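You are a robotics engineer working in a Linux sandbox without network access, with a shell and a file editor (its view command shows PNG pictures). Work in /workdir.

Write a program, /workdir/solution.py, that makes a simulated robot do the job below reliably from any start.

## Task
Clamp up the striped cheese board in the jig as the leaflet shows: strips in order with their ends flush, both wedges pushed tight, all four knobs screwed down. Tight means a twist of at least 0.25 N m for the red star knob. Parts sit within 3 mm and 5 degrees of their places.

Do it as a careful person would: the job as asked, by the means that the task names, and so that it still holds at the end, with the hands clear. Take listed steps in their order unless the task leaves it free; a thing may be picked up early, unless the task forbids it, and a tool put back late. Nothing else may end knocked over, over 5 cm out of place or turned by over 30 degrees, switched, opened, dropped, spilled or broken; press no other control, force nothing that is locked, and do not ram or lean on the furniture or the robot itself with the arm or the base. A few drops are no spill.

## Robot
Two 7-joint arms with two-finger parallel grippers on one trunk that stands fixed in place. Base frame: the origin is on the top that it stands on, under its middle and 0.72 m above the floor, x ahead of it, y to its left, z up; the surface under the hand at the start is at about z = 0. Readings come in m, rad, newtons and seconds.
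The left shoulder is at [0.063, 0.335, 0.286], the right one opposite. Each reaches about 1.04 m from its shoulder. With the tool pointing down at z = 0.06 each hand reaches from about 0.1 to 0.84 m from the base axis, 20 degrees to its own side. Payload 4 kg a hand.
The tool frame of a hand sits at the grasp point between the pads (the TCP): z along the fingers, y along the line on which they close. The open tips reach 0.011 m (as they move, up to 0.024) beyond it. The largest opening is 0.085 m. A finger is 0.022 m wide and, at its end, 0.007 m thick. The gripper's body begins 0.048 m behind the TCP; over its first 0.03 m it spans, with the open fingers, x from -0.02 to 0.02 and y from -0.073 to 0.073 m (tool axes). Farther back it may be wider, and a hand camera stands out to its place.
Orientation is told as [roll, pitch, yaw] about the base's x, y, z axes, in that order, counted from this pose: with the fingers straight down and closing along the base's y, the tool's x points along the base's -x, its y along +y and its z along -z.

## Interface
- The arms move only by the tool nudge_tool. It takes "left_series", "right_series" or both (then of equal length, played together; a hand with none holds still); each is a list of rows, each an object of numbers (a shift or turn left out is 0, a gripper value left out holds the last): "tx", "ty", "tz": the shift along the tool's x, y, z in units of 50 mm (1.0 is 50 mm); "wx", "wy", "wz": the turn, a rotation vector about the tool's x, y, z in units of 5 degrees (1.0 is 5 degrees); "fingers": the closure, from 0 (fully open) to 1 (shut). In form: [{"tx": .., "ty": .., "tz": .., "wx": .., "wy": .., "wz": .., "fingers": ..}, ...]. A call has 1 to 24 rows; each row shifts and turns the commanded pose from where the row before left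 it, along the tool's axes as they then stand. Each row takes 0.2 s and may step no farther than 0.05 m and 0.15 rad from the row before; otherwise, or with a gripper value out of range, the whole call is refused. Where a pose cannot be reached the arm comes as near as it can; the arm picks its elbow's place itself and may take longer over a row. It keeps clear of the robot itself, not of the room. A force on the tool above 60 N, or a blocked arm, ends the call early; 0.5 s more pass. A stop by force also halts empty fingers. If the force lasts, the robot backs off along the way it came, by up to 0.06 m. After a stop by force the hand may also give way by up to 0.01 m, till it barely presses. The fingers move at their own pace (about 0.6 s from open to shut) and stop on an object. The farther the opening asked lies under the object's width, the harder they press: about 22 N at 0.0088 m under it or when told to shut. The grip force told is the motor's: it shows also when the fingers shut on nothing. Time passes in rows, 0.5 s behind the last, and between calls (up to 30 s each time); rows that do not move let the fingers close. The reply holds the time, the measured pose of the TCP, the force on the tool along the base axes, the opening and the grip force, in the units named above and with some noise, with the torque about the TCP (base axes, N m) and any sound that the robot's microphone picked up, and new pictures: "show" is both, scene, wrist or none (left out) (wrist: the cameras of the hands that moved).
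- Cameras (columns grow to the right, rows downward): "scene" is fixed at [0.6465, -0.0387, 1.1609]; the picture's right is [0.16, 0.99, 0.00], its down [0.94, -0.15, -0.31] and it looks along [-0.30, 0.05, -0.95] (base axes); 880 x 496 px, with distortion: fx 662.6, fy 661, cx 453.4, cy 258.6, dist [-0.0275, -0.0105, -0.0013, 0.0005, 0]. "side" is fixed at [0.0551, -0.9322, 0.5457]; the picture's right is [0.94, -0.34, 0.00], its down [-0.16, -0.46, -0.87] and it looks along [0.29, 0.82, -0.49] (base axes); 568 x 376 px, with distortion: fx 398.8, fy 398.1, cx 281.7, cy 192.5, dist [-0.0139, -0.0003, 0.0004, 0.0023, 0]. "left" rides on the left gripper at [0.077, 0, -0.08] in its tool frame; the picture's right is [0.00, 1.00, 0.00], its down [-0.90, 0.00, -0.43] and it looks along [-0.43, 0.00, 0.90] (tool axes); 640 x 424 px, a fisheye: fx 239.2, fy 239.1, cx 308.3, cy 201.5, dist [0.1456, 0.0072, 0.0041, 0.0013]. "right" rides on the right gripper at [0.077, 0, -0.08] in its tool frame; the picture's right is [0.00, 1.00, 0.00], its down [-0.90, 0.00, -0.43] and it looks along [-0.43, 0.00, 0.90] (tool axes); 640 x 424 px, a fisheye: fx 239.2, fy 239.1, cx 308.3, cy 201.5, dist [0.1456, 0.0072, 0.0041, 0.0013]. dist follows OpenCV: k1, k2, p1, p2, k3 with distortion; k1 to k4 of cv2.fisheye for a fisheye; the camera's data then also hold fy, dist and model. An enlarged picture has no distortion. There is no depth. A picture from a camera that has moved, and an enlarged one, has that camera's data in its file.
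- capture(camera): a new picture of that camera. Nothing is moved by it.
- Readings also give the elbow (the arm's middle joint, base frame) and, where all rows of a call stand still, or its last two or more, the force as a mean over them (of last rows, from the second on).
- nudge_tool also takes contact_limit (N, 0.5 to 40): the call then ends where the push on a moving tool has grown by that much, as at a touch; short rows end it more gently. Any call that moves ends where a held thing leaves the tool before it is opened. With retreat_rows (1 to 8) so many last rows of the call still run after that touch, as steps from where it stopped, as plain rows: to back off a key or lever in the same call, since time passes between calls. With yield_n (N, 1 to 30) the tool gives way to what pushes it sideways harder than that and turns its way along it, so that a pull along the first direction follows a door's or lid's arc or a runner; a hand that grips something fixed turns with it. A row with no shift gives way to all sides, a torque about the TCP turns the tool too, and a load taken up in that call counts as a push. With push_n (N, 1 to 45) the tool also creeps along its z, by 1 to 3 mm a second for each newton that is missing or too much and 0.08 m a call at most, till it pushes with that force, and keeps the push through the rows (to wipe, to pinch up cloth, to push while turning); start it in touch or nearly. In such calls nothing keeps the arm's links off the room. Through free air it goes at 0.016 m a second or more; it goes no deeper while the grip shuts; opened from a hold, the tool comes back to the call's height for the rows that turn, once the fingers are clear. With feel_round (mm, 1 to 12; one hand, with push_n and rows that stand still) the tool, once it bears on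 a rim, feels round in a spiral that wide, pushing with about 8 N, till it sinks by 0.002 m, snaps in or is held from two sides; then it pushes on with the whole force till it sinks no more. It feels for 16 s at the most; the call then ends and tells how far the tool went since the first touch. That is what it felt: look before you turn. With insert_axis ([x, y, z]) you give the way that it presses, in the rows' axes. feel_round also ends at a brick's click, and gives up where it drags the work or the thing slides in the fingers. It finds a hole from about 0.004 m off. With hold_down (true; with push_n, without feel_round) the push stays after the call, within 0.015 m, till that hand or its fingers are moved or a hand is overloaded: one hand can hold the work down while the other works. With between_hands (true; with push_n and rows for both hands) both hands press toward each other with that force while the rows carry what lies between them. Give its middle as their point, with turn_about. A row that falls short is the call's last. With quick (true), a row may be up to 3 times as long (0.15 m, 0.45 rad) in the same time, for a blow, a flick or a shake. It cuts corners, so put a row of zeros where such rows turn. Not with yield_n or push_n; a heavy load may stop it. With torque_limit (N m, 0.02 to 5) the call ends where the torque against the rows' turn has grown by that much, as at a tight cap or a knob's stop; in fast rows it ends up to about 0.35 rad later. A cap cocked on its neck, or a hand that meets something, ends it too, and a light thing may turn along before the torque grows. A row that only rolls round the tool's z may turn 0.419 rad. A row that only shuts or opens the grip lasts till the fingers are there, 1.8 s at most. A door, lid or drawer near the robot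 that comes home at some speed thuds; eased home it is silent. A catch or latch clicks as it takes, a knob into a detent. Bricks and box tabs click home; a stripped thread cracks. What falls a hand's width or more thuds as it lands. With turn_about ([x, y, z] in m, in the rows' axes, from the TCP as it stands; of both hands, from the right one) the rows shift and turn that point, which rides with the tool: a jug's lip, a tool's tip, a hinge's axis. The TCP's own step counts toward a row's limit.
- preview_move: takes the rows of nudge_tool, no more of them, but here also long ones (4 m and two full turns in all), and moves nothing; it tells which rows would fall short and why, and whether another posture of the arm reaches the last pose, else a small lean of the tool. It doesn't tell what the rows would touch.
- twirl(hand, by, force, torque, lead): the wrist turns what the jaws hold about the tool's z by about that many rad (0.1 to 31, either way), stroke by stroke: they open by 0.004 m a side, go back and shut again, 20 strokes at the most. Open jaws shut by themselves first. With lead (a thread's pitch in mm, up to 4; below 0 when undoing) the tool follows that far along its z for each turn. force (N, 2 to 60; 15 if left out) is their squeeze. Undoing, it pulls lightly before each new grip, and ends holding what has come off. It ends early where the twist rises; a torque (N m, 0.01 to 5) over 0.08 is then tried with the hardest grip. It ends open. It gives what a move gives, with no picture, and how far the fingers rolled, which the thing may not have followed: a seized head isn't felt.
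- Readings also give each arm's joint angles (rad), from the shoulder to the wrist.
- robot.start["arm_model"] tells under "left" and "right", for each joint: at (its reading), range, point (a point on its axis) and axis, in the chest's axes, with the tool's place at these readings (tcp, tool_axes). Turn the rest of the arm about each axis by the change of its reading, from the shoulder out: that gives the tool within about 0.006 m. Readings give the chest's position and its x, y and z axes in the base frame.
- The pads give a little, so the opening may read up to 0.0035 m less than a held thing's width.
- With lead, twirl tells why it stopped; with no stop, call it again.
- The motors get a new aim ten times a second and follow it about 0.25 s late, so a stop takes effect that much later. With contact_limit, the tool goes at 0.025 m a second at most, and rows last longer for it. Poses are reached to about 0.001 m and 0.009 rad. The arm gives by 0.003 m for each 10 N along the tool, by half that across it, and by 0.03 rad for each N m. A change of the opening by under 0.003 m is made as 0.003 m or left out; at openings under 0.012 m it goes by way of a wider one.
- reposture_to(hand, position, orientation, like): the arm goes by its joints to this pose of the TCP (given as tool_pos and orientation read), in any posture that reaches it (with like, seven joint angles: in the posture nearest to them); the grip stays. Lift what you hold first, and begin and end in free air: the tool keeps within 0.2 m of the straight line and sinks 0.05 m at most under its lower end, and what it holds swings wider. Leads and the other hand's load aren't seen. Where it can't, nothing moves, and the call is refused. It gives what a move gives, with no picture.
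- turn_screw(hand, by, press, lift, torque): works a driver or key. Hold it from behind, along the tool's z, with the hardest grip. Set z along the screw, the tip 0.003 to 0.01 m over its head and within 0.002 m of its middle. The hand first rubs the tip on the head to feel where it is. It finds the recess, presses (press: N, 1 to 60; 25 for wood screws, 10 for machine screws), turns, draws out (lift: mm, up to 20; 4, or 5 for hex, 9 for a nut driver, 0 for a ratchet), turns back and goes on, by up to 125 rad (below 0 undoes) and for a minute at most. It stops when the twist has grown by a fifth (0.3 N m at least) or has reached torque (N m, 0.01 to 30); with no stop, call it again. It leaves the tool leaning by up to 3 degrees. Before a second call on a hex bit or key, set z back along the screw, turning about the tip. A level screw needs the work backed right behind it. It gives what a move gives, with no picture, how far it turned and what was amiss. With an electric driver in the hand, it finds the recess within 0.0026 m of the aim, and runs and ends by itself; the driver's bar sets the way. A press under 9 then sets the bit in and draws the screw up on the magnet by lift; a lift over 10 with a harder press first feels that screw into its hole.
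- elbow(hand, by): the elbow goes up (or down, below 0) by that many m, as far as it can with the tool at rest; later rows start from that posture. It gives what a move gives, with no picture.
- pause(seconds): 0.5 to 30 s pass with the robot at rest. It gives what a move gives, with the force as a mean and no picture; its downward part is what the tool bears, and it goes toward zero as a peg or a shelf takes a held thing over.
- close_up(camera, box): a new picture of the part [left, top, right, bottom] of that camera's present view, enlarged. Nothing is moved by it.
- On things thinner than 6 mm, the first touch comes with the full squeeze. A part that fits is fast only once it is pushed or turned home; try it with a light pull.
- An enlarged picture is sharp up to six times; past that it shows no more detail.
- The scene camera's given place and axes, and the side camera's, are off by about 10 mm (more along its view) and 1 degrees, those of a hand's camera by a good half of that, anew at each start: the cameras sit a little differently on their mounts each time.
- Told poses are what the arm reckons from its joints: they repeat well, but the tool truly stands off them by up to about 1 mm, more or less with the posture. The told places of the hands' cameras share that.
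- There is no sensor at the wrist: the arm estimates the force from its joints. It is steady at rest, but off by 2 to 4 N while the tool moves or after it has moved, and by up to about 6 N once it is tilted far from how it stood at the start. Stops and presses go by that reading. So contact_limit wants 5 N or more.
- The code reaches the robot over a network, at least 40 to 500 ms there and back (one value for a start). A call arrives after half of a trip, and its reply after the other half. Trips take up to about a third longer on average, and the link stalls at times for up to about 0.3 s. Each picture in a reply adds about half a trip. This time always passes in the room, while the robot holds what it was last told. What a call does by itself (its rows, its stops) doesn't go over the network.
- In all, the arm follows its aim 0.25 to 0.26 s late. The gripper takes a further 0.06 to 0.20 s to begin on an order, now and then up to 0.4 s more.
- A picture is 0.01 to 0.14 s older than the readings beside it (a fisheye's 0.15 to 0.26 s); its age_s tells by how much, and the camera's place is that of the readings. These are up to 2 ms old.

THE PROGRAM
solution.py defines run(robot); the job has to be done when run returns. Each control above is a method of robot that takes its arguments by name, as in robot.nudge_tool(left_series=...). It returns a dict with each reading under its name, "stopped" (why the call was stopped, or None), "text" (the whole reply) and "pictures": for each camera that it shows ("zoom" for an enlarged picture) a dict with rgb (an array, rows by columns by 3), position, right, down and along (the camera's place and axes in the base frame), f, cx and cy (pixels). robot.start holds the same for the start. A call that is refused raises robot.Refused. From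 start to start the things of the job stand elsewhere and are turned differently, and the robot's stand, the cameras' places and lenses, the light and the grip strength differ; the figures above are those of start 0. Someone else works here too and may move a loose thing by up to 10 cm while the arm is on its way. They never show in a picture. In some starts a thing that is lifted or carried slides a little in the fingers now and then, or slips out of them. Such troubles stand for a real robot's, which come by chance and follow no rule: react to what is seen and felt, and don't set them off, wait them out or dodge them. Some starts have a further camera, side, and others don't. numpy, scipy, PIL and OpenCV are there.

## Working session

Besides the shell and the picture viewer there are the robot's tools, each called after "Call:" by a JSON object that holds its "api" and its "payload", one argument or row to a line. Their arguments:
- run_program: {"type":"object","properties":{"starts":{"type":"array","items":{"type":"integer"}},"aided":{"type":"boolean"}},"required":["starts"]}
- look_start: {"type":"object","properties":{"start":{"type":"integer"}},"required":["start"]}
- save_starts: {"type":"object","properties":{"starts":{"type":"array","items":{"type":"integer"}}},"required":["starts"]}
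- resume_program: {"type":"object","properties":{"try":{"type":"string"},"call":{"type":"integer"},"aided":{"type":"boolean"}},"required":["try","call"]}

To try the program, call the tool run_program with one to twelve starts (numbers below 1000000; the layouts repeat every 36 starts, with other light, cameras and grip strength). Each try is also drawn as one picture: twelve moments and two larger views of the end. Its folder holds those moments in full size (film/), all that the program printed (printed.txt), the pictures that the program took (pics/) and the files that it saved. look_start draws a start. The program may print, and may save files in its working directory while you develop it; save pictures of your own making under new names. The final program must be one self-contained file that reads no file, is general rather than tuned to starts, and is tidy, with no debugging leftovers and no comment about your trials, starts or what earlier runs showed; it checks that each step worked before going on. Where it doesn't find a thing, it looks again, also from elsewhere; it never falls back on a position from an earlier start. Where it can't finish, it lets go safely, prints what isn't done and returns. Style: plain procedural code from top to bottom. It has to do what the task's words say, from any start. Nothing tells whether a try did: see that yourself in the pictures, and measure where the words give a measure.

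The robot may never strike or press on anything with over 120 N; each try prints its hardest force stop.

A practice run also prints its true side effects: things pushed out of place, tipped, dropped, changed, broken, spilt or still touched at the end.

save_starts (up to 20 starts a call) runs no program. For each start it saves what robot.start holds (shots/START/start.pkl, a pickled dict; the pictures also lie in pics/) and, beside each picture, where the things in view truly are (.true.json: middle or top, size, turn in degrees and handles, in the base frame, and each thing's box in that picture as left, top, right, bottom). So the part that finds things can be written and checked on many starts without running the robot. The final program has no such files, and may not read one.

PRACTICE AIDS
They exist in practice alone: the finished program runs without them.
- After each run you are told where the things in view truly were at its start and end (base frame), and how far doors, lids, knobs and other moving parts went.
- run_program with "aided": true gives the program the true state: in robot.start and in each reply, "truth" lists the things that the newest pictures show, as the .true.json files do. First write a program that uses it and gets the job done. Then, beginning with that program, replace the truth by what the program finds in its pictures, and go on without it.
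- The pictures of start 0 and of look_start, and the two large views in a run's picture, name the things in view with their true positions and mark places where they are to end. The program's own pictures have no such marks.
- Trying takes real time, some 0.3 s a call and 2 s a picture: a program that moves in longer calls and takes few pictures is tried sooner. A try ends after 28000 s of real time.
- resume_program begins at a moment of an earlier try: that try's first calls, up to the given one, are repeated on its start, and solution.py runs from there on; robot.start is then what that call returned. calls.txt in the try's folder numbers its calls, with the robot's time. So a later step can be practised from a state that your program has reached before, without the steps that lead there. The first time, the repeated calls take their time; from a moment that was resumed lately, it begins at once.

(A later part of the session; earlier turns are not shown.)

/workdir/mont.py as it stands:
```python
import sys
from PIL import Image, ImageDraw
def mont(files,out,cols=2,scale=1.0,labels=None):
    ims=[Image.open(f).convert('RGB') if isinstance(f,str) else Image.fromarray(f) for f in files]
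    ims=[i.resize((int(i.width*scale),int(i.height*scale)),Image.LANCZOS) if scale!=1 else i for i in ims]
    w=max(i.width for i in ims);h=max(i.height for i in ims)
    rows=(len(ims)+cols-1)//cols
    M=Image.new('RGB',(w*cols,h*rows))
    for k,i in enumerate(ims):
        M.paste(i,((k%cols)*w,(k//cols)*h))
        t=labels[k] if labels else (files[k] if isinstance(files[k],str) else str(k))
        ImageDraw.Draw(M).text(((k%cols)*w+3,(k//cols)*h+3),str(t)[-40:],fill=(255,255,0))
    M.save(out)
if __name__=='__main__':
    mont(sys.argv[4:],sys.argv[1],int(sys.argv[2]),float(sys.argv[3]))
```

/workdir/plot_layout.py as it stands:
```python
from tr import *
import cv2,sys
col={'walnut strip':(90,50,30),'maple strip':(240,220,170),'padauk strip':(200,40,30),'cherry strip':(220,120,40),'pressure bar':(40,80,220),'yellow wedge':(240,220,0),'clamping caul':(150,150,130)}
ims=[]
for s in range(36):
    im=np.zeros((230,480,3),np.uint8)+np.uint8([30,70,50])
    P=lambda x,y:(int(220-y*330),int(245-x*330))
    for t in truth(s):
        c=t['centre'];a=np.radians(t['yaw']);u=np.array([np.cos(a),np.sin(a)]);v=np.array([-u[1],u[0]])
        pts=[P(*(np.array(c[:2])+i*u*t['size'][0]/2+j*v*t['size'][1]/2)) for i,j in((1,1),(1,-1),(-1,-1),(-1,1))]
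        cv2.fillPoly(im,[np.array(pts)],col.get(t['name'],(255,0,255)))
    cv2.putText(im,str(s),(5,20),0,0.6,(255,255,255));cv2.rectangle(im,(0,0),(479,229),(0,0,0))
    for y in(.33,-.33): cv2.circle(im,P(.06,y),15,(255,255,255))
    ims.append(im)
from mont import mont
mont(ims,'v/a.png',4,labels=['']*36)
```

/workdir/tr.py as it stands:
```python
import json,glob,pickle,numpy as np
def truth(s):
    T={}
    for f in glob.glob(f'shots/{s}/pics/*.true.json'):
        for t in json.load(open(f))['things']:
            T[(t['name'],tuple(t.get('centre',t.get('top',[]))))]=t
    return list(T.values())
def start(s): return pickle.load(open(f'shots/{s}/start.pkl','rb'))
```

View /workdir/v/a.png

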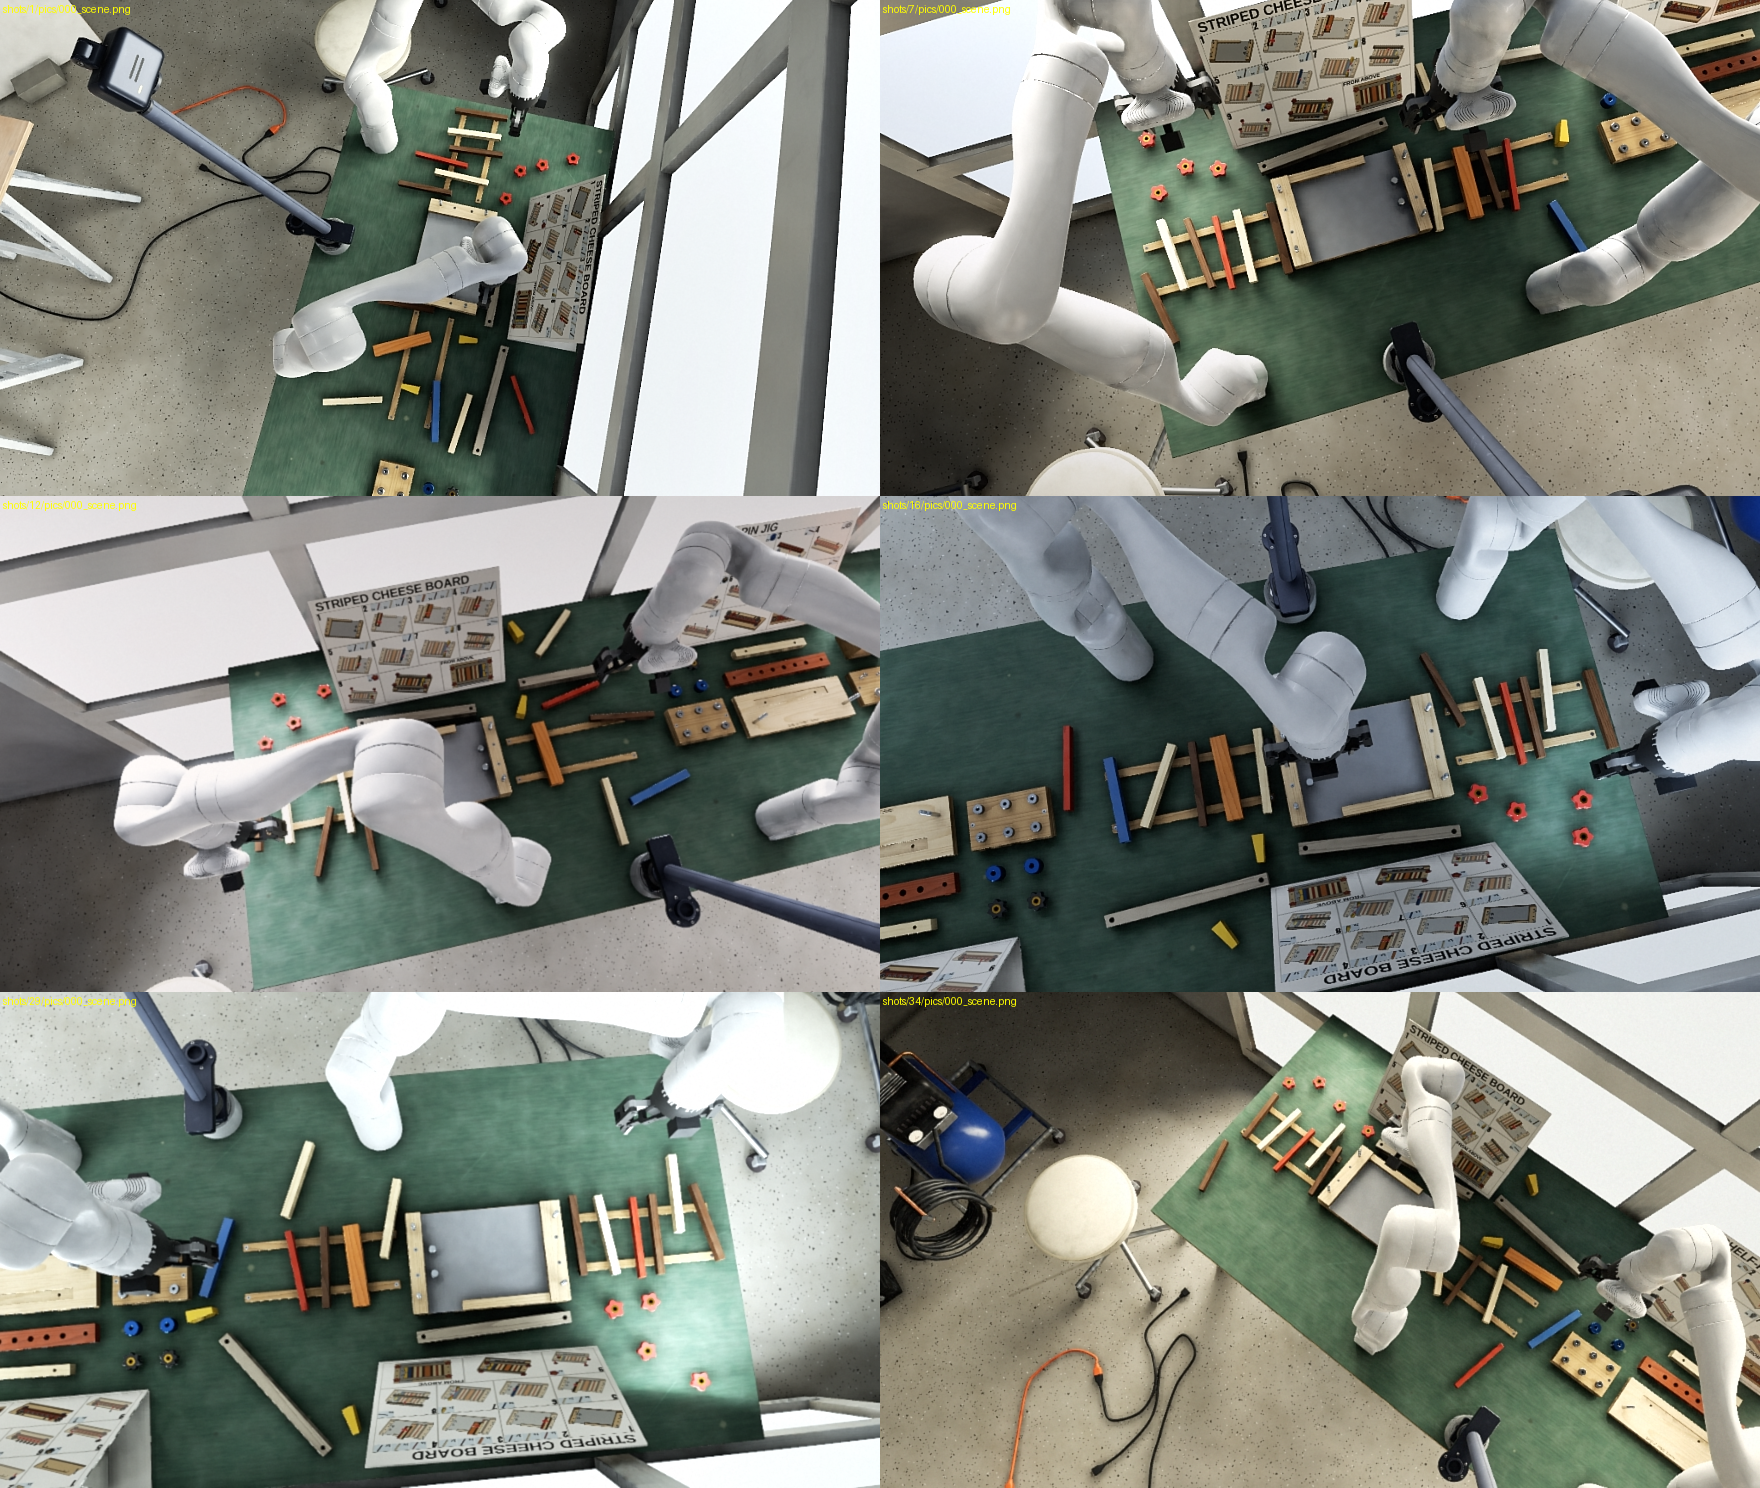

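```bash
cd /workdir && python3 -c "
from tr import *
s=start(0)
print(s['arm_model'])
print(s.keys())
for i in range(36):
    s=start(i);print(i,s['left_tool_pos'],s['left_orientation'],s['left_joint angles'],'|',s['right_tool_pos'],s['right_joint angles'])
"; ls runs runs/009_start0 runs/009_start0/pics | head -50; cat runs/009_start0/calls.txt
```

```text
{'left': {'at': [0.57037, 0.40509, 1.12766, 1.47602, -0.36495, 1.48807, -2.58605], 'range': [[-3.05433, 3.05433], [-2.19911, 2.19911], [-3.05433, 3.05433], [0.03491, 2.53073], [-3.05433, 3.05433], [-2.04204, 2.04204], [-3.05433, 3.05433]], 'point': [[0.06, 0.33, -0.1283], [0.0629, 0.3345, 0.0], [0.1361, 0.2951, 0.1934], [0.2089, 0.2452, 0.3845], [0.3885, 0.3495, 0.3652], [0.4783, 0.4049, 0.3566], [0.4785, 0.4049, 0.1892]], 'axis': [[0.0, 0.0, -1.0], [0.54, 0.8417, 0.0], [0.3317, -0.2128, 0.9191], [-0.4673, 0.8092, 0.356], [0.8472, 0.525, -0.0814], [-0.5267, 0.85, 0.0003], [0.0009, 0.0009, -1.0]], 'slides': [False, False, False, False, False, False, False], 'tcp': [0.4787, 0.405, 0.0471], 'tool_axes': [[-1.0, 0.0008, -0.0009], [0.0008, 1.0, 0.0009], [0.0009, 0.0009, -1.0]]}, 'right': {'at': [0.66445, 0.29077, -0.10996, 1.46049, 0.03159, 1.39225, 2.36649], 'range': [[-3.05433, 3.05433], [-2.19911, 2.19911], [-3.05433, 3.05433], [0.03491, 2.53073], [-3.05433, 3.05433], [-2.04204, 2.04204], [-3.05433, 3.05433]], 'point': [[0.06, -0.33, -0.1283], [0.0633, -0.3342, 0.0], [0.1147, -0.3021, 0.2016], [0.1578, -0.2603, 0.4033], [0.2998, -0.1121, 0.3665], [0.3741, -0.039, 0.3477], [0.374, -0.0389, 0.1802]], 'axis': [[0.0, 0.0, 1.0], [-0.6166, 0.7873, 0.0], [-0.2257, -0.1768, -0.958], [-0.6956, 0.7178, 0.0314], [-0.7028, -0.6889, 0.1777], [-0.7, 0.7142, 0.0004], [0.0003, -0.0003, 1.0]], 'slides': [False, False, False, False, False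, False, False], 'tcp': [0.3739, -0.0388, 0.0382], 'tool_axes': [[-1.0, -0.0002, 0.0003], [-0.0002, 1.0, 0.0003], [-0.0003, 0.0003, -1.0]]}}
dict_keys(['stopped', 'text', 'time_s', 'left_tool_pos', 'left_orientation', 'left_contact_force', 'left_ft_torque', 'left_gripper_width', 'left_gripper_force', 'left_joint angles', 'left_elbow', 'right_tool_pos', 'right_orientation', 'right_contact_force', 'right_ft_torque', 'right_gripper_width', 'right_gripper_force', 'right_joint angles', 'right_elbow', 'chest position', 'chest axes', 'pictures', 'arm_model'])
0 [0.4787, 0.4052, 0.3329] [0.002, -0.002, 0.0] [0.571, 0.405, 1.127, 1.477, -0.365, 1.489, -2.587] | [0.3739, -0.0389, 0.3239] [0.665, 0.291, -0.11, 1.461, 0.031, 1.393, 2.367]
1 [0.4395, 0.3203, 0.3382] [0.0, -0.002, 0.002] [-0.899, 0.559, -1.524, 1.548, 0.559, 1.564, 2.52] | [0.4534, -0.0776, 0.3114] [0.3, 0.419, -0.417, 1.351, 0.168, 1.405, 2.428]
2 [0.4571, 0.2941, 0.2721] [0.0, 0.0, 0.002] [2.316, -0.862, 1.396, 1.71, 0.846, 1.611, 2.176] | [0.3645, -0.0929, 0.3774] [0.38, 0.19, -0.347, 1.433, 0.065, 1.529, 2.416]
3 [0.5439, 0.3634, 0.2767] [0.0, 0.001, 0.0] [0.497, 0.564, 0.97, 1.405, -0.463, 1.412, -2.67] | [0.3677, -0.0794, 0.3694] [0.492, 0.213, -0.244, 1.426, 0.052, 1.513, 2.409]
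4 [0.3407, 0.1574, 0.3717] [0.0, 0.0, 0.0] [0.319, 0.047, -0.239, 1.604, 0.01, 1.492, 2.583] | [0.3523, -0.1312, 0.3747] [0.185, 0.119, -0.466, 1.529, 0.054, 1.506, 2.489]
5 [0.4732, 0.2673, 0.3645] [0.0, 0.0, 0.0] [-0.567, 0.456, -1.155, 1.358, 0.414, 1.587, 2.601] | [0.3674, -0.0803, 0.3392] [0.466, 0.218, -0.271, 1.515, 0.058, 1.417, 2.402]
6 [0.414, 0.3523, 0.3511] [-0.002, -0.002, 0.0] [2.047, -0.733, 1.236, 1.635, 0.698, 1.742, 2.368] | [0.4442, -0.1189, 0.2805] [0.066, 0.405, -0.634, 1.522, 0.244, 1.293, 2.412]
7 [0.4699, 0.273, 0.3613] [0.0, -0.002, 0.0] [-0.592, 0.443, -1.154, 1.381, 0.403, 1.569, 2.618] | [0.3556, -0.1221, 0.3622] [0.232, 0.14, -0.443, 1.545, 0.061, 1.471, 2.466]
8 [0.5427, 0.4252, 0.3209] [0.0, -0.002, 0.0] [0.304, 0.525, 0.881, 1.269, -0.398, 1.524, -2.616] | [0.3738, -0.0411, 0.2808] [0.637, 0.312, -0.14, 1.573, 0.045, 1.258, 2.356]
9 [0.3864, 0.249, 0.3682] [0.0, 0.0, 0.0] [-0.787, 0.639, -1.834, 1.58, 0.62, 1.719, 2.14] | [0.443, -0.1206, 0.3377] [0.127, 0.351, -0.541, 1.384, 0.176, 1.457, 2.477]
10 [0.4683, 0.4471, 0.3624] [0.0, 0.0, 0.0] [0.052, 0.274, 0.464, 1.381, -0.122, 1.515, -2.738] | [0.3739, -0.0359, 0.2869] [0.654, 0.318, -0.131, 1.545, 0.044, 1.283, 2.349]
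11 [0.4658, 0.4028, 0.3455] [0.0, 0.0, 0.0] [0.204, 0.251, 0.513, 1.47, -0.122, 1.454, -2.833] | [0.3721, -0.0535, 0.3202] [0.588, 0.272, -0.18, 1.503, 0.049, 1.374, 2.372]
12 [0.2064, 0.7816, 0.279] [0.002, 0.0, -0.002] [-1.014, 0.426, 0.377, 1.426, -0.157, 1.318, -1.74] | [0.3733, 0.0438, 0.309] [0.878, 0.435, 0.012, 1.292, -0.007, 1.415, 2.274]
13 [0.4891, 0.3918, 0.3508] [0.0, 0.004, 0.004] [0.536, 0.398, 1.045, 1.393, -0.342, 1.546, -2.662] | [0.3742, -0.0394, 0.3145] [0.66, 0.295, -0.115, 1.485, 0.035, 1.363, 2.365]
14 [0.3442, 0.3043, 0.371] [0.0, 0.0, 0.0] [1.415, -0.239, 1.068, 1.742, 0.209, 1.517, 2.77] | [0.376, -0.0248, 0.3766] [0.773, 0.302, 0.012, 1.274, -0.003, 1.567, 2.381]
15 [0.4868, 0.3679, 0.2925] [0.004, 0.0, 0.0] [0.712, 0.501, 1.253, 1.571, -0.476, 1.417, -2.562] | [0.3761, -0.0064, 0.3688] [0.808, 0.333, 0.021, 1.253, -0.007, 1.553, 2.354]
16 [0.4803, 0.4196, 0.2937] [0.0, 0.0, 0.0] [0.234, 0.333, 0.623, 1.553, -0.199, 1.319, -2.73] | [0.376, -0.0172, 0.3038] [0.738, 0.335, -0.054, 1.459, 0.019, 1.346, 2.347]
17 [0.4074, 0.2142, 0.2765] [0.002, -0.004, -0.002] [-0.272, 0.244, -0.737, 1.751, 0.178, 1.211, 2.632] | [0.3602, -0.1083, 0.377] [0.358, 0.157, -0.332, 1.471, 0.051, 1.522, 2.454]
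18 [0.4571, 0.2935, 0.3416] [0.0, -0.002, 0.002] [-0.728, 0.463, -1.269, 1.482, 0.442, 1.517, 2.608] | [0.4567, -0.0526, 0.274] [0.456, 0.459, -0.239, 1.386, 0.108, 1.311, 2.442]
19 [0.4189, 0.3467, 0.3433] [-0.003, -0.002, 0.002] [-1.038, 0.6, -1.672, 1.592, 0.597, 1.609, 2.513] | [0.4555, -0.0626, 0.276] [0.354, 0.457, -0.375, 1.403, 0.169, 1.312, 2.402]
20 [0.4609, 0.43, 0.3443] [0.0, -0.003, 0.004] [0.431, 0.309, 0.946, 1.484, -0.253, 1.473, -2.63] | [0.3694, -0.0722, 0.3629] [0.496, 0.227, -0.257, 1.428, 0.058, 1.494, 2.391]
21 [0.4998, 0.4887, 0.3272] [0.0, 0.0, 0.0] [0.162, 0.445, 0.824, 1.34, -0.321, 1.492, -2.505] | [0.3741, -0.0424, 0.3184] [0.649, 0.288, -0.122, 1.484, 0.035, 1.372, 2.368]
22 [0.4584, 0.2921, 0.2752] [0.0, 0.0, 0.002] [-0.384, 0.316, -0.634, 1.655, 0.195, 1.236, 2.85] | [0.3739, -0.0403, 0.3093] [0.656, 0.295, -0.117, 1.501, 0.033, 1.346, 2.367]
23 [0.3919, 0.2393, 0.3309] [0.0, 0.004, 0.002] [-0.26, 0.124, -0.59, 1.674, 0.068, 1.37, 2.8] | [0.3669, -0.082, 0.3381] [0.435, 0.218, -0.309, 1.522, 0.066, 1.41, 2.396]
24 [0.4445, 0.313, 0.2827] [-0.003, -0.002, -0.002] [-0.857, 0.609, -1.463, 1.674, 0.611, 1.421, 2.459] | [0.4474, -0.1066, 0.2707] [0.134, 0.422, -0.574, 1.515, 0.236, 1.272, 2.405]
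25 [0.4505, 0.4437, 0.3726] [0.002, -0.002, 0.0] [0.454, 0.302, 1.035, 1.421, -0.258, 1.56, -2.578] | [0.4512, -0.0867, 0.2931] [0.25, 0.419, -0.464, 1.421, 0.187, 1.346, 2.419]
26 [0.4052, 0.2182, 0.3702] [0.0, -0.002, 0.0] [-0.672, 0.459, -1.515, 1.503, 0.461, 1.606, 2.321] | [0.3668, -0.0843, 0.3629] [0.433, 0.206, -0.305, 1.457, 0.063, 1.487, 2.405]
27 [0.3771, 0.2638, 0.3644] [-0.002, 0.0, -0.002] [2.037, -0.429, 1.337, 1.676, 0.415, 1.571, 2.421] | [0.4362, -0.1442, 0.3431] [-0.031, 0.332, -0.695, 1.422, 0.211, 1.463, 2.484]
28 [0.477, 0.4079, 0.3035] [0.002, -0.002, 0.0] [0.539, 0.403, 1.065, 1.555, -0.356, 1.391, -2.587] | [0.3731, -0.0502, 0.3179] [0.595, 0.278, -0.176, 1.501, 0.049, 1.367, 2.367]
29 [0.2057, 0.7813, 0.3047] [0.0, 0.0, 0.0] [-1.072, 0.405, 0.295, 1.363, -0.117, 1.389, -1.777] | [0.3707, 0.0683, 0.3782] [0.906, 0.473, 0.0, 1.011, 0.0, 1.656, 2.234]
30 [0.4567, 0.2939, 0.283] [0.0, 0.002, 0.002] [-0.731, 0.531, -1.274, 1.63, 0.515, 1.372, 2.529] | [0.4509, -0.0905, 0.2854] [0.201, 0.429, -0.529, 1.443, 0.218, 1.326, 2.4]
31 [0.4265, 0.4178, 0.2721] [-0.002, -0.002, -0.002] [0.269, 0.218, 0.628, 1.765, -0.14, 1.201, -2.742] | [0.4518, -0.0844, 0.344] [0.351, 0.384, -0.321, 1.281, 0.119, 1.496, 2.482]
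32 [0.4471, 0.3078, 0.3706] [0.0, 0.0, 0.0] [-0.553, 0.258, -0.806, 1.436, 0.185, 1.524, 2.897] | [0.3732, -0.0461, 0.3011] [0.646, 0.29, -0.117, 1.538, 0.033, 1.316, 2.375]
33 [0.4231, 0.4401, 0.3172] [0.0, 0.0, 0.002] [0.209, 0.188, 0.621, 1.648, -0.112, 1.342, -2.716] | [0.4563, -0.0555, 0.2708] [0.449, 0.457, -0.244, 1.4, 0.112, 1.3, 2.445]
34 [0.3818, 0.4975, 0.3236] [0.0, 0.0, 0.002] [-0.103, 0.133, 0.442, 1.672, -0.058, 1.349, -2.588] | [0.3754, 0.0086, 0.3485] [0.853, 0.361, 0.056, 1.276, -0.019, 1.504, 2.342]
35 [0.4084, 0.2103, 0.3259] [0.0, 0.0, -0.002] [-0.225, 0.201, -0.674, 1.621, 0.126, 1.365, 2.679] | [0.3589, -0.1127, 0.3704] [0.284, 0.155, -0.408, 1.499, 0.061, 1.499, 2.45]
runs:
003_start0
004_start0
005_start0
006_start0
007_start0
008_start0
009_start0

runs/009_start0:
calls.txt
d.pkl
film
film.png
pics
printed.txt
solution.py

runs/009_start0/pics:
000_left.json
000_left.png
000_right.json
000_right.png
000_scene.json
000_scene.png
000_side.json
000_side.png
011_zoom.json
011_zoom.png
012_side.json
012_side.png
013_zoom.json
013_zoom.png
016_zoom.json
016_zoom.png
019_zoom.json
019_zoom.png
029_zoom.json
029_zoom.png
030_zoom.json
030_zoom.png
033_zoom.json
033_zoom.png
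036_zoom.json
036_zoom.png
037_zoom.json
037_zoom.png
040_zoom.json
040_zoom.png
041_zoom.json
1 1.6 s nudge_tool
2 4.6 s nudge_tool
3 5.7 s nudge_tool
4 9.8 s nudge_tool
5 10.8 s nudge_tool
6 11.9 s nudge_tool
7 13.5 s nudge_tool
8 14.6 s nudge_tool
9 14.7 s close_up
10 14.8 s capture
11 14.9 s close_up
12 16.2 s nudge_tool
13 16.3 s close_up
14 17.5 s nudge_tool
15 18.6 s nudge_tool
16 18.6 s close_up
17 22.0 s nudge_tool
18 24.7 s nudge_tool
19 26.1 s nudge_tool
20 27.1 s nudge_tool
21 28.2 s nudge_tool
22 30.1 s nudge_tool
23 31.3 s nudge_tool
24 31.3 s close_up
25 31.5 s close_up
26 33.9 s nudge_tool
27 34.0 s close_up
28 56.3 s twirl
29 56.4 s close_up
30 56.5 s close_up
31 121.0 s twirl
32 121.0 s close_up
33 121.2 s close_up
34 180.5 s twirl
35 180.6 s close_up
36 180.7 s close_up
37 217.9 s twirl
38 218.0 s close_up
39 218.1 s close_up
40 219.1 s nudge_tool
41 219.2 s close_up
```

```bash
cd /workdir && python3 plot_layout.py
```

```text
(no output)
```

View /workdir/v/a.png

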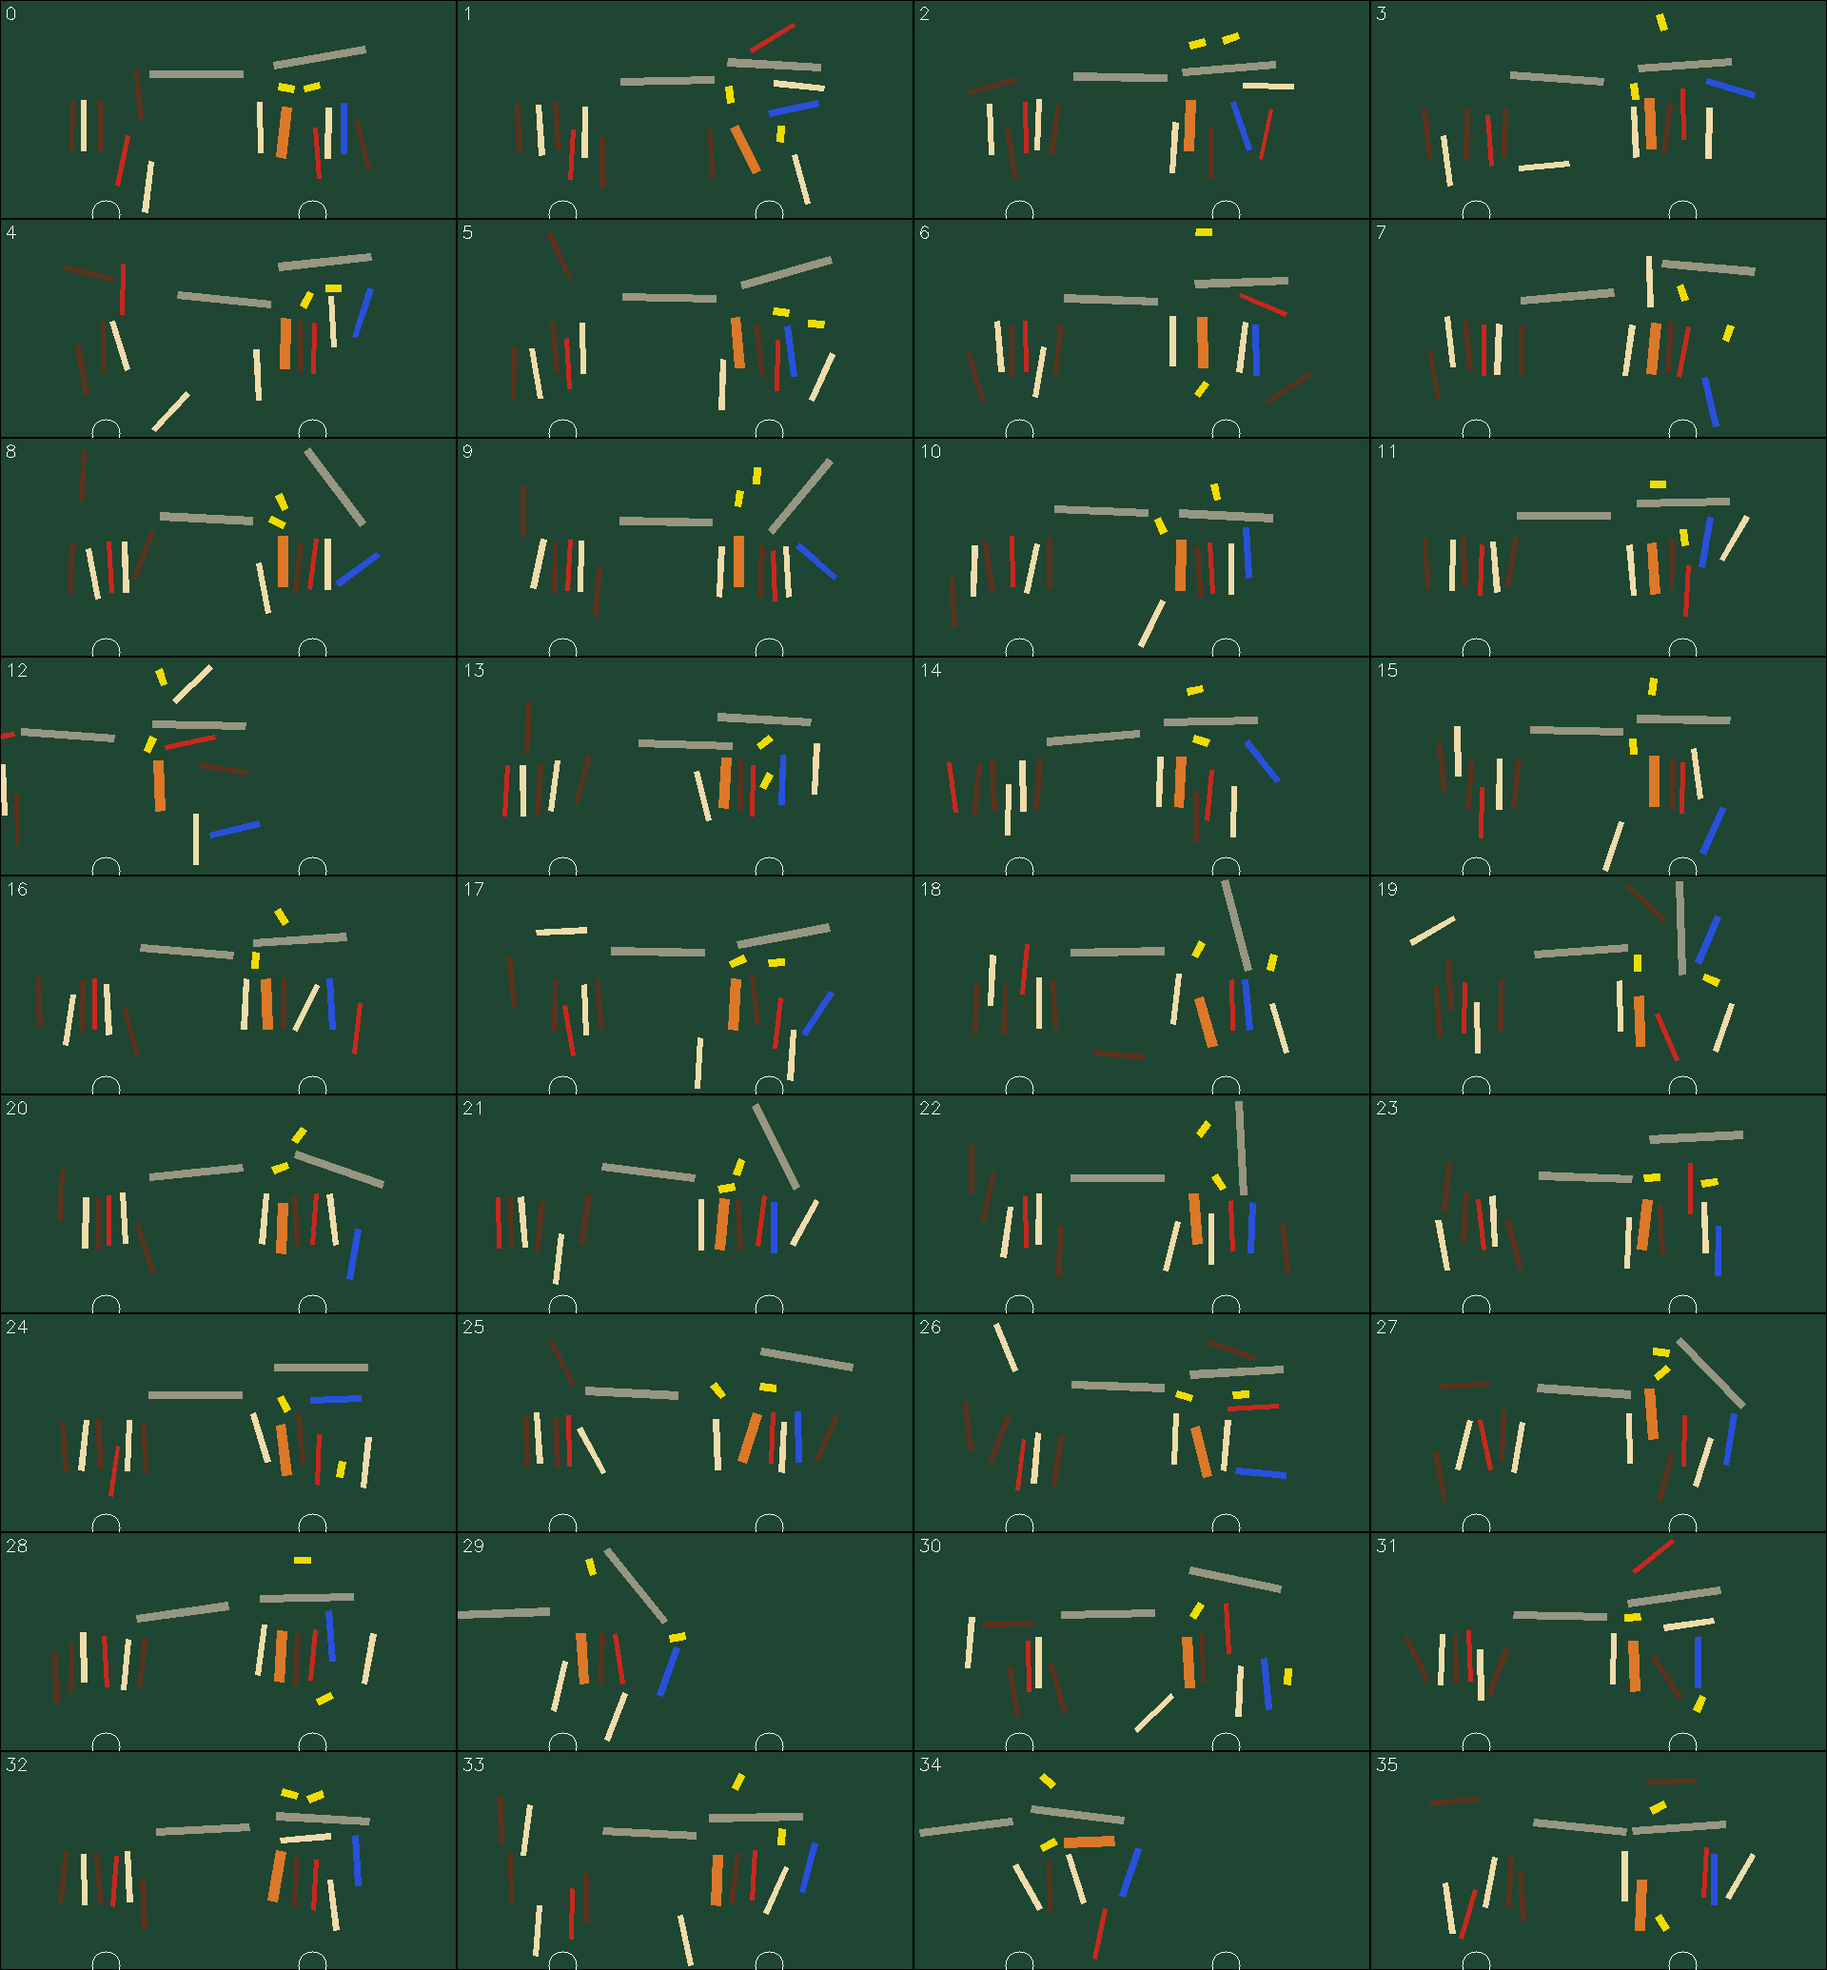

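```bash
cd /workdir && cat > src/a_motion.py <<'EOF'
from types import SimpleNamespace

import cv2
import numpy as np
from scipy.optimize import least_squares
from scipy.spatial.transform import Rotation

PI = np.pi
DOWN = np.diag([-1.0, 1.0, -1.0])
SHOULDER = {"left": np.array([0.063, 0.335, 0.286]), "right": np.array([0.063, -0.335, 0.286])}
OTHER = {"left": "right", "right": "left"}
SIDE = {"left": 1.0, "right": -1.0}
W = SimpleNamespace()


def turn(vector):
    return Rotation.from_rotvec(vector).as_matrix()


def wrap(angle, period=2 * PI):
    return (angle + period / 2) % period - period / 2


def axes(pose):
    """Tool axes of a pose [x, y, z, yaw, pitch, roll]."""
    return turn([0, 0, pose[3]]) @ DOWN @ turn([0, pose[4], 0]) @ turn([pose[5], 0, 0])


def bearing(hand, point):
    return np.arctan2(point[1] - SHOULDER[hand][1], point[0] - SHOULDER[hand][0])


def wrist_yaw(hand, point, yaw):
    """The one of the equal yaws that lies within the last joint's travel."""
    middle = bearing(hand, point) - PI
    return middle + wrap(yaw - middle)


def call(name, **arguments):
    W.read = getattr(W.robot, name)(**arguments)
    return W.read


def measured(hand):
    tool = Rotation.from_euler("xyz", W.read[hand + "_orientation"]).as_matrix() @ DOWN
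    yaw, pitch, roll = Rotation.from_matrix(DOWN @ tool).as_euler("ZYX")
    near = W.aim[hand][3]
    return np.r_[W.read[hand + "_tool_pos"], near + wrap(-yaw - near), pitch, roll]


def rows_between(start, end, step):
    change = end - start
    count = int(max(1, np.ceil(np.linalg.norm(change[:3]) / step), np.ceil(np.abs(change[3:]).sum() / 0.145)))
    rows = []
    for i in range(count):
        a, b = start + change * i / count, start + change * (i + 1) / count
        shift = axes(a).T @ (b[:3] - a[:3]) / 0.05
        twist = Rotation.from_matrix(axes(a).T @ axes(b)).as_rotvec() / np.radians(5)
        rows.append(dict(zip(("tx", "ty", "tz", "wx", "wy", "wz"), map(float, np.r_[shift, twist]))))
    return rows


def move(hand, *poses, opening=None, step=0.048, settle=0, **options):
    """Go through the poses; False where the arm was stopped or fell short."""
    rows, last = [], W.aim[hand]
    for pose in poses:
        pose = np.r_[pose, last[len(pose):]]
        rows += rows_between(last, pose, step)
        last = pose
    rows += [{} for _ in range(settle + (not rows))]
    if opening is not None:
        rows[0]["fingers"] = float(np.clip(1 - opening / 0.085, 0, 1))
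    for first in range(0, len(rows), 24):
        if call("nudge_tool", **{hand + "_series": rows[first:first + 24]}, **options)["stopped"]:
            W.aim[hand] = measured(hand)
            return False
    W.aim[hand] = last
    error = measured(hand) - last
    if np.linalg.norm(error[:3]) > 0.012 or np.abs(error[3:]).max() > 0.06:
        W.aim[hand] = measured(hand)
        return False
    return True


def park(hand):
    """Take up the plain elbow-up posture, out of the other arm's way."""
    heading = 0.7 * SIDE[hand]
    place = np.r_[SHOULDER[hand][:2] + 0.36 * np.array([np.cos(heading), np.sin(heading)]), 0.33]
    like = [-0.7, 0.2, 0.0, 1.6, 0.0, 1.35, 0.0]
    call("reposture_to", hand=hand, position=place.tolist(), orientation=[0.0, 0.0, float(wrap(heading - PI))], like=like)
    W.aim[hand] = np.r_[place, heading - PI, 0, 0]
EOF
cat > src/x_survey.py <<'EOF'
import pickle,time
np.set_printoptions(precision=3,suppress=True,linewidth=200)
def snap(hand,tag,box=(118,0,498,250)):
    pic=W.robot.close_up(camera=hand,box=list(box))['pictures']['zoom']
    W.D.append(dict(tag=tag,hand=hand,pic={**pic,'rgb':cv2.imencode('.png',pic['rgb'])[1]},pose=measured(hand),q=W.read[hand+'_joint angles']))
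def look_pose(hand,target,dist,yaw,pitch=0,roll=0):
    p=np.r_[0,0,0,yaw,pitch,roll];R=axes(p)
    cam=np.array(target)-dist*R@np.array([-0.16,0,0.987])
    p[:3]=cam-R@np.array([0.077,0,-0.08]);return p
def go(hand,p,tag):
    ok=move(hand,p,settle=1)
    if not ok: print('short',tag,hand,p,measured(hand),W.read['stopped'])
    snap(hand,tag)
def run(robot):
    t0=time.time();W.robot=robot;W.read=robot.start;W.D=[];W.aim={h:np.zeros(6) for h in OTHER}
    key=np.r_[W.read['left_tool_pos'],W.read['right_tool_pos']]
    s=min(TAB,key=lambda k:np.abs(TAB[k][0]-key).sum());J=np.r_[TAB[s][1],0.02]
    for h in('right','left'):
        W.aim[h]=measured(h);park(h)
    h='left'
    go(h,look_pose(h,[0.36,0.22,0],0.46,-PI),'first')
    for h in('left','right'):
        T=J.copy()
        if h=='right':T[1]=min(T[1],0.08)
        if h=='left' and J[1]>0.2:T[0]+=0.04
        az=bearing(h,T)
        for k,(dy,pi,ro) in enumerate([(-1.3,0,0),(0,0,0.3),(0,0,-0.3),(1.3,0,0)]):
            go(h,look_pose(h,T,0.30,az-PI+dy,pi,ro),'cal%d'%k)
        ys=[J[1]+y for y in(-0.47,-0.22,0.02,0.22,0.42)]
        ys=[y for y in ys if (y>-0.05)==(h=='left')]
        if h=='right':ys=ys[::-1]
        k=0
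        for y in ys:
            for x in ((0.25,0.53) if k%2==0 else (0.53,0.25)):
                p=look_pose(h,[x,y,0],0.39,-PI);go(h,p,'sv')
            k+=1
        park(h)
    pickle.dump(W.D,open('d.pkl','wb'));print(s,W.read['time_s'],time.time()-t0,t0%10000)
EOF
python3 - <<'EOF'
import pickle,numpy as np
from tr import *
J=pickle.load(open('J.pkl','rb'))
T={s:(list(start(s)['left_tool_pos'])+list(start(s)['right_tool_pos']),[0.347,float(J[s][2])]) for s in range(36)}
open('src/tab.py','w').write('TAB='+repr({k:([float(x) for x in a],b) for k,(a,b) in T.items()})+'\n')
EOF
cat src/a_motion.py src/tab.py src/x_survey.py > solution.py
```

```text
(no output)
```

Call:
{"api": "run_program", "payload": {
  "starts": [0,2,29],
  "aided": true
}}

```text
start 0: the program ran to its end; ended at 75 s after 42 calls; force stops 0; side effects: none; picture: runs/010_start0/film.png
truly, at the start (base frame, m): walnut strip middle [0.343, 0.345, 0.016], turned -90.0 degrees; maple strip middle [0.336, -0.162, 0.016], turned -89.0 degrees; padauk strip middle [0.231, 0.276, 0.013], turned -102.0 degrees; maple strip middle [0.318, -0.379, 0.016], turned -91.0 degrees; walnut strip middle [0.339, 0.436, 0.016], turned -91.0 degrees; cherry strip middle [0.32, -0.238, 0.016], turned -97.0 degrees; walnut strip middle [0.441, 0.225, 0.013], turned 95.0 degrees; maple strip middle [0.342, 0.4, 0.016], turned -90.0 degrees; padauk strip middle [0.254, -0.343, 0.014], turned -86.0 degrees; maple strip middle [0.147, 0.195, 0.01], turned -97.0 degrees; walnut strip middle [0.28, -0.489, 0.01], turned 104.0 degrees; pressure bar middle [0.333, -0.43, 0.015], turned -90.0 degrees; yellow wedge middle [0.465, -0.327, 0.016], turned 14.0 degrees; clamping caul middle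 [0.505, 0.04, 0.012], turned -90.0 degrees; yellow wedge middle [0.462, -0.246, 0.016], turned 168.0 degrees; clamping caul middle [0.56, -0.351, 0.012], turned -80.0 degrees
truly, at the end (base frame, m): walnut strip middle [0.343, 0.345, 0.016], turned -90.0 degrees; maple strip middle [0.336, -0.162, 0.016], turned -89.0 degrees; padauk strip middle [0.231, 0.276, 0.013], turned -102.0 degrees; maple strip middle [0.318, -0.379, 0.016], turned -91.0 degrees; walnut strip middle [0.339, 0.436, 0.016], turned -91.0 degrees; cherry strip middle [0.32, -0.238, 0.016], turned -97.0 degrees; walnut strip middle [0.441, 0.225, 0.013], turned 95.0 degrees; maple strip middle [0.342, 0.4, 0.016], turned -90.0 degrees; padauk strip middle [0.254, -0.343, 0.014], turned -86.0 degrees; maple strip middle [0.147, 0.195, 0.01], turned -97.0 degrees; walnut strip middle [0.28, -0.489, 0.01], turned 104.0 degrees; pressure bar middle [0.333, -0.43, 0.015], turned -90.0 degrees; yellow wedge middle [0.465, -0.327, 0.016], turned 14.0 degrees; clamping caul middle [0.505, 0.04, 0.012], turned -90.0 degrees; yellow wedge middle [0.462, -0.246, 0.016], turned 168.0 degrees; clamping caul middle [0.56, -0.351, 0.012], turned -80.0 degrees
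0 75.1 101.86652970314026 5858.57922911644

start 2: the program ran to its end; ended at 85 s after 42 calls; force stops 0; side effects: none; picture: runs/010_start2/film.png
truly, at the start (base frame, m): walnut strip middle [0.253, 0.355, 0.014], turned -81.0 degrees; maple strip middle [0.272, -0.163, 0.015], turned 86.0 degrees; padauk strip middle [0.336, 0.31, 0.016], turned -89.0 degrees; maple strip middle [0.469, -0.463, 0.01], turned 179.0 degrees; walnut strip middle [0.467, 0.417, 0.01], turned -165.0 degrees; cherry strip middle [0.342, -0.213, 0.016], turned -92.0 degrees; walnut strip middle [0.327, 0.216, 0.016], turned -98.0 degrees; maple strip middle [0.33, 0.422, 0.016], turned -88.0 degrees; padauk strip middle [0.315, -0.456, 0.014], turned -102.0 degrees; maple strip middle [0.346, 0.269, 0.016], turned -92.0 degrees; walnut strip middle [0.255, -0.28, 0.014], turned -90.0 degrees; pressure bar middle [0.341, -0.377, 0.015], turned -71.0 degrees; yellow wedge middle [0.62, -0.344, 0.016], turned -160.0 degrees; clamping caul middle [0.496, 0.008, 0.012], turned -91.0 degrees; yellow wedge middle [0.604, -0.237, 0.016], turned -166.0 degrees; clamping caul middle [0.524, -0.339, 0.012], turned -85.0 degrees
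truly, at the end (base frame, m): walnut strip middle [0.253, 0.355, 0.014], turned -81.0 degrees; maple strip middle [0.272, -0.163, 0.015], turned 86.0 degrees; padauk strip middle [0.336, 0.31, 0.016], turned -89.0 degrees; maple strip middle [0.469, -0.463, 0.01], turned 179.0 degrees; walnut strip middle [0.467, 0.417, 0.01], turned -165.0 degrees; cherry strip middle [0.342, -0.213, 0.016], turned -92.0 degrees; walnut strip middle [0.327, 0.216, 0.016], turned -98.0 degrees; maple strip middle [0.33, 0.422, 0.016], turned -88.0 degrees; padauk strip middle [0.315, -0.456, 0.014], turned -102.0 degrees; maple strip middle [0.346, 0.269, 0.016], turned -92.0 degrees; walnut strip middle [0.255, -0.28, 0.014], turned -90.0 degrees; pressure bar middle [0.341, -0.377, 0.015], turned -71.0 degrees; yellow wedge middle [0.62, -0.344, 0.016], turned -160.0 degrees; clamping caul middle [0.496, 0.008, 0.012], turned -91.0 degrees; yellow wedge middle [0.604, -0.237, 0.016], turned -166.0 degrees; clamping caul middle [0.524, -0.339, 0.012], turned -85.0 degrees
2 84.7 106.39668440818787 5859.030700683594

start 29: the program ran to its end; ended at 80 s after 42 calls; force stops 0; side effects: none; picture: runs/010_start29/film.png
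truly, at the start (base frame, m): walnut strip middle [0.332, 0.856, 0.016], turned -91.0 degrees; maple strip middle [0.252, 0.34, 0.014], turned -103.0 degrees; padauk strip middle [0.335, 0.818, 0.016], turned -91.0 degrees; maple strip middle [0.155, 0.16, 0.01], turned -111.0 degrees; walnut strip middle [0.316, 0.96, 0.016], turned -78.0 degrees; cherry strip middle [0.34, 0.266, 0.016], turned -86.0 degrees; walnut strip middle [0.32, 0.702, 0.016], turned -89.0 degrees; maple strip middle [0.253, 0.907, 0.014], turned -94.0 degrees; padauk strip middle [0.34, 0.15, 0.016], turned -81.0 degrees; maple strip middle [0.324, 0.759, 0.016], turned -84.0 degrees; walnut strip middle [0.338, 0.205, 0.016], turned -92.0 degrees; pressure bar middle [0.298, -0.007, 0.009], turned -110.0 degrees; yellow wedge middle [0.407, -0.037, 0.016], turned 10.0 degrees; clamping caul middle [0.484, 0.52, 0.012], turned -88.0 degrees; yellow wedge middle [0.632, 0.239, 0.016], turned -74.0 degrees; clamping caul middle [0.571, 0.096, 0.012], turned -141.0 degrees
truly, at the end (base frame, m): walnut strip middle [0.332, 0.856, 0.016], turned -91.0 degrees; maple strip middle [0.252, 0.34, 0.014], turned -103.0 degrees; padauk strip middle [0.335, 0.818, 0.016], turned -91.0 degrees; maple strip middle [0.155, 0.16, 0.01], turned -111.0 degrees; walnut strip middle [0.316, 0.96, 0.016], turned -78.0 degrees; cherry strip middle [0.34, 0.266, 0.016], turned -86.0 degrees; walnut strip middle [0.32, 0.702, 0.016], turned -89.0 degrees; maple strip middle [0.253, 0.907, 0.014], turned -94.0 degrees; padauk strip middle [0.34, 0.15, 0.016], turned -81.0 degrees; maple strip middle [0.324, 0.759, 0.016], turned -84.0 degrees; walnut strip middle [0.338, 0.205, 0.016], turned -92.0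 degrees; pressure bar middle [0.298, -0.007, 0.009], turned -110.0 degrees; yellow wedge middle [0.407, -0.037, 0.016], turned 10.0 degrees; clamping caul middle [0.484, 0.52, 0.012], turned -88.0 degrees; yellow wedge middle [0.632, 0.239, 0.016], turned -74.0 degrees; clamping caul middle [0.571, 0.096, 0.012], turned -141.0 degrees
short sv left [ 0.515  0.94   0.305 -3.142  0.     0.   ] [ 0.307  0.939  0.304 -3.143  0.     0.   ] None
29 79.6 104.30447554588318 5858.660109996796
```

```bash
cd /workdir; ls runs; tail -n 20 runs/01*/printed.txt
```

```text
003_start0
004_start0
005_start0
006_start0
007_start0
008_start0
009_start0
010_start0
010_start2
010_start29
==> runs/010_start0/printed.txt <==
0 75.1 101.86652970314026 5858.57922911644

==> runs/010_start2/printed.txt <==
2 84.7 106.39668440818787 5859.030700683594

==> runs/010_start29/printed.txt <==
short sv left [ 0.515  0.94   0.305 -3.142  0.     0.   ] [ 0.307  0.939  0.304 -3.143  0.     0.   ] None
29 79.6 104.30447554588318 5858.660109996796
```

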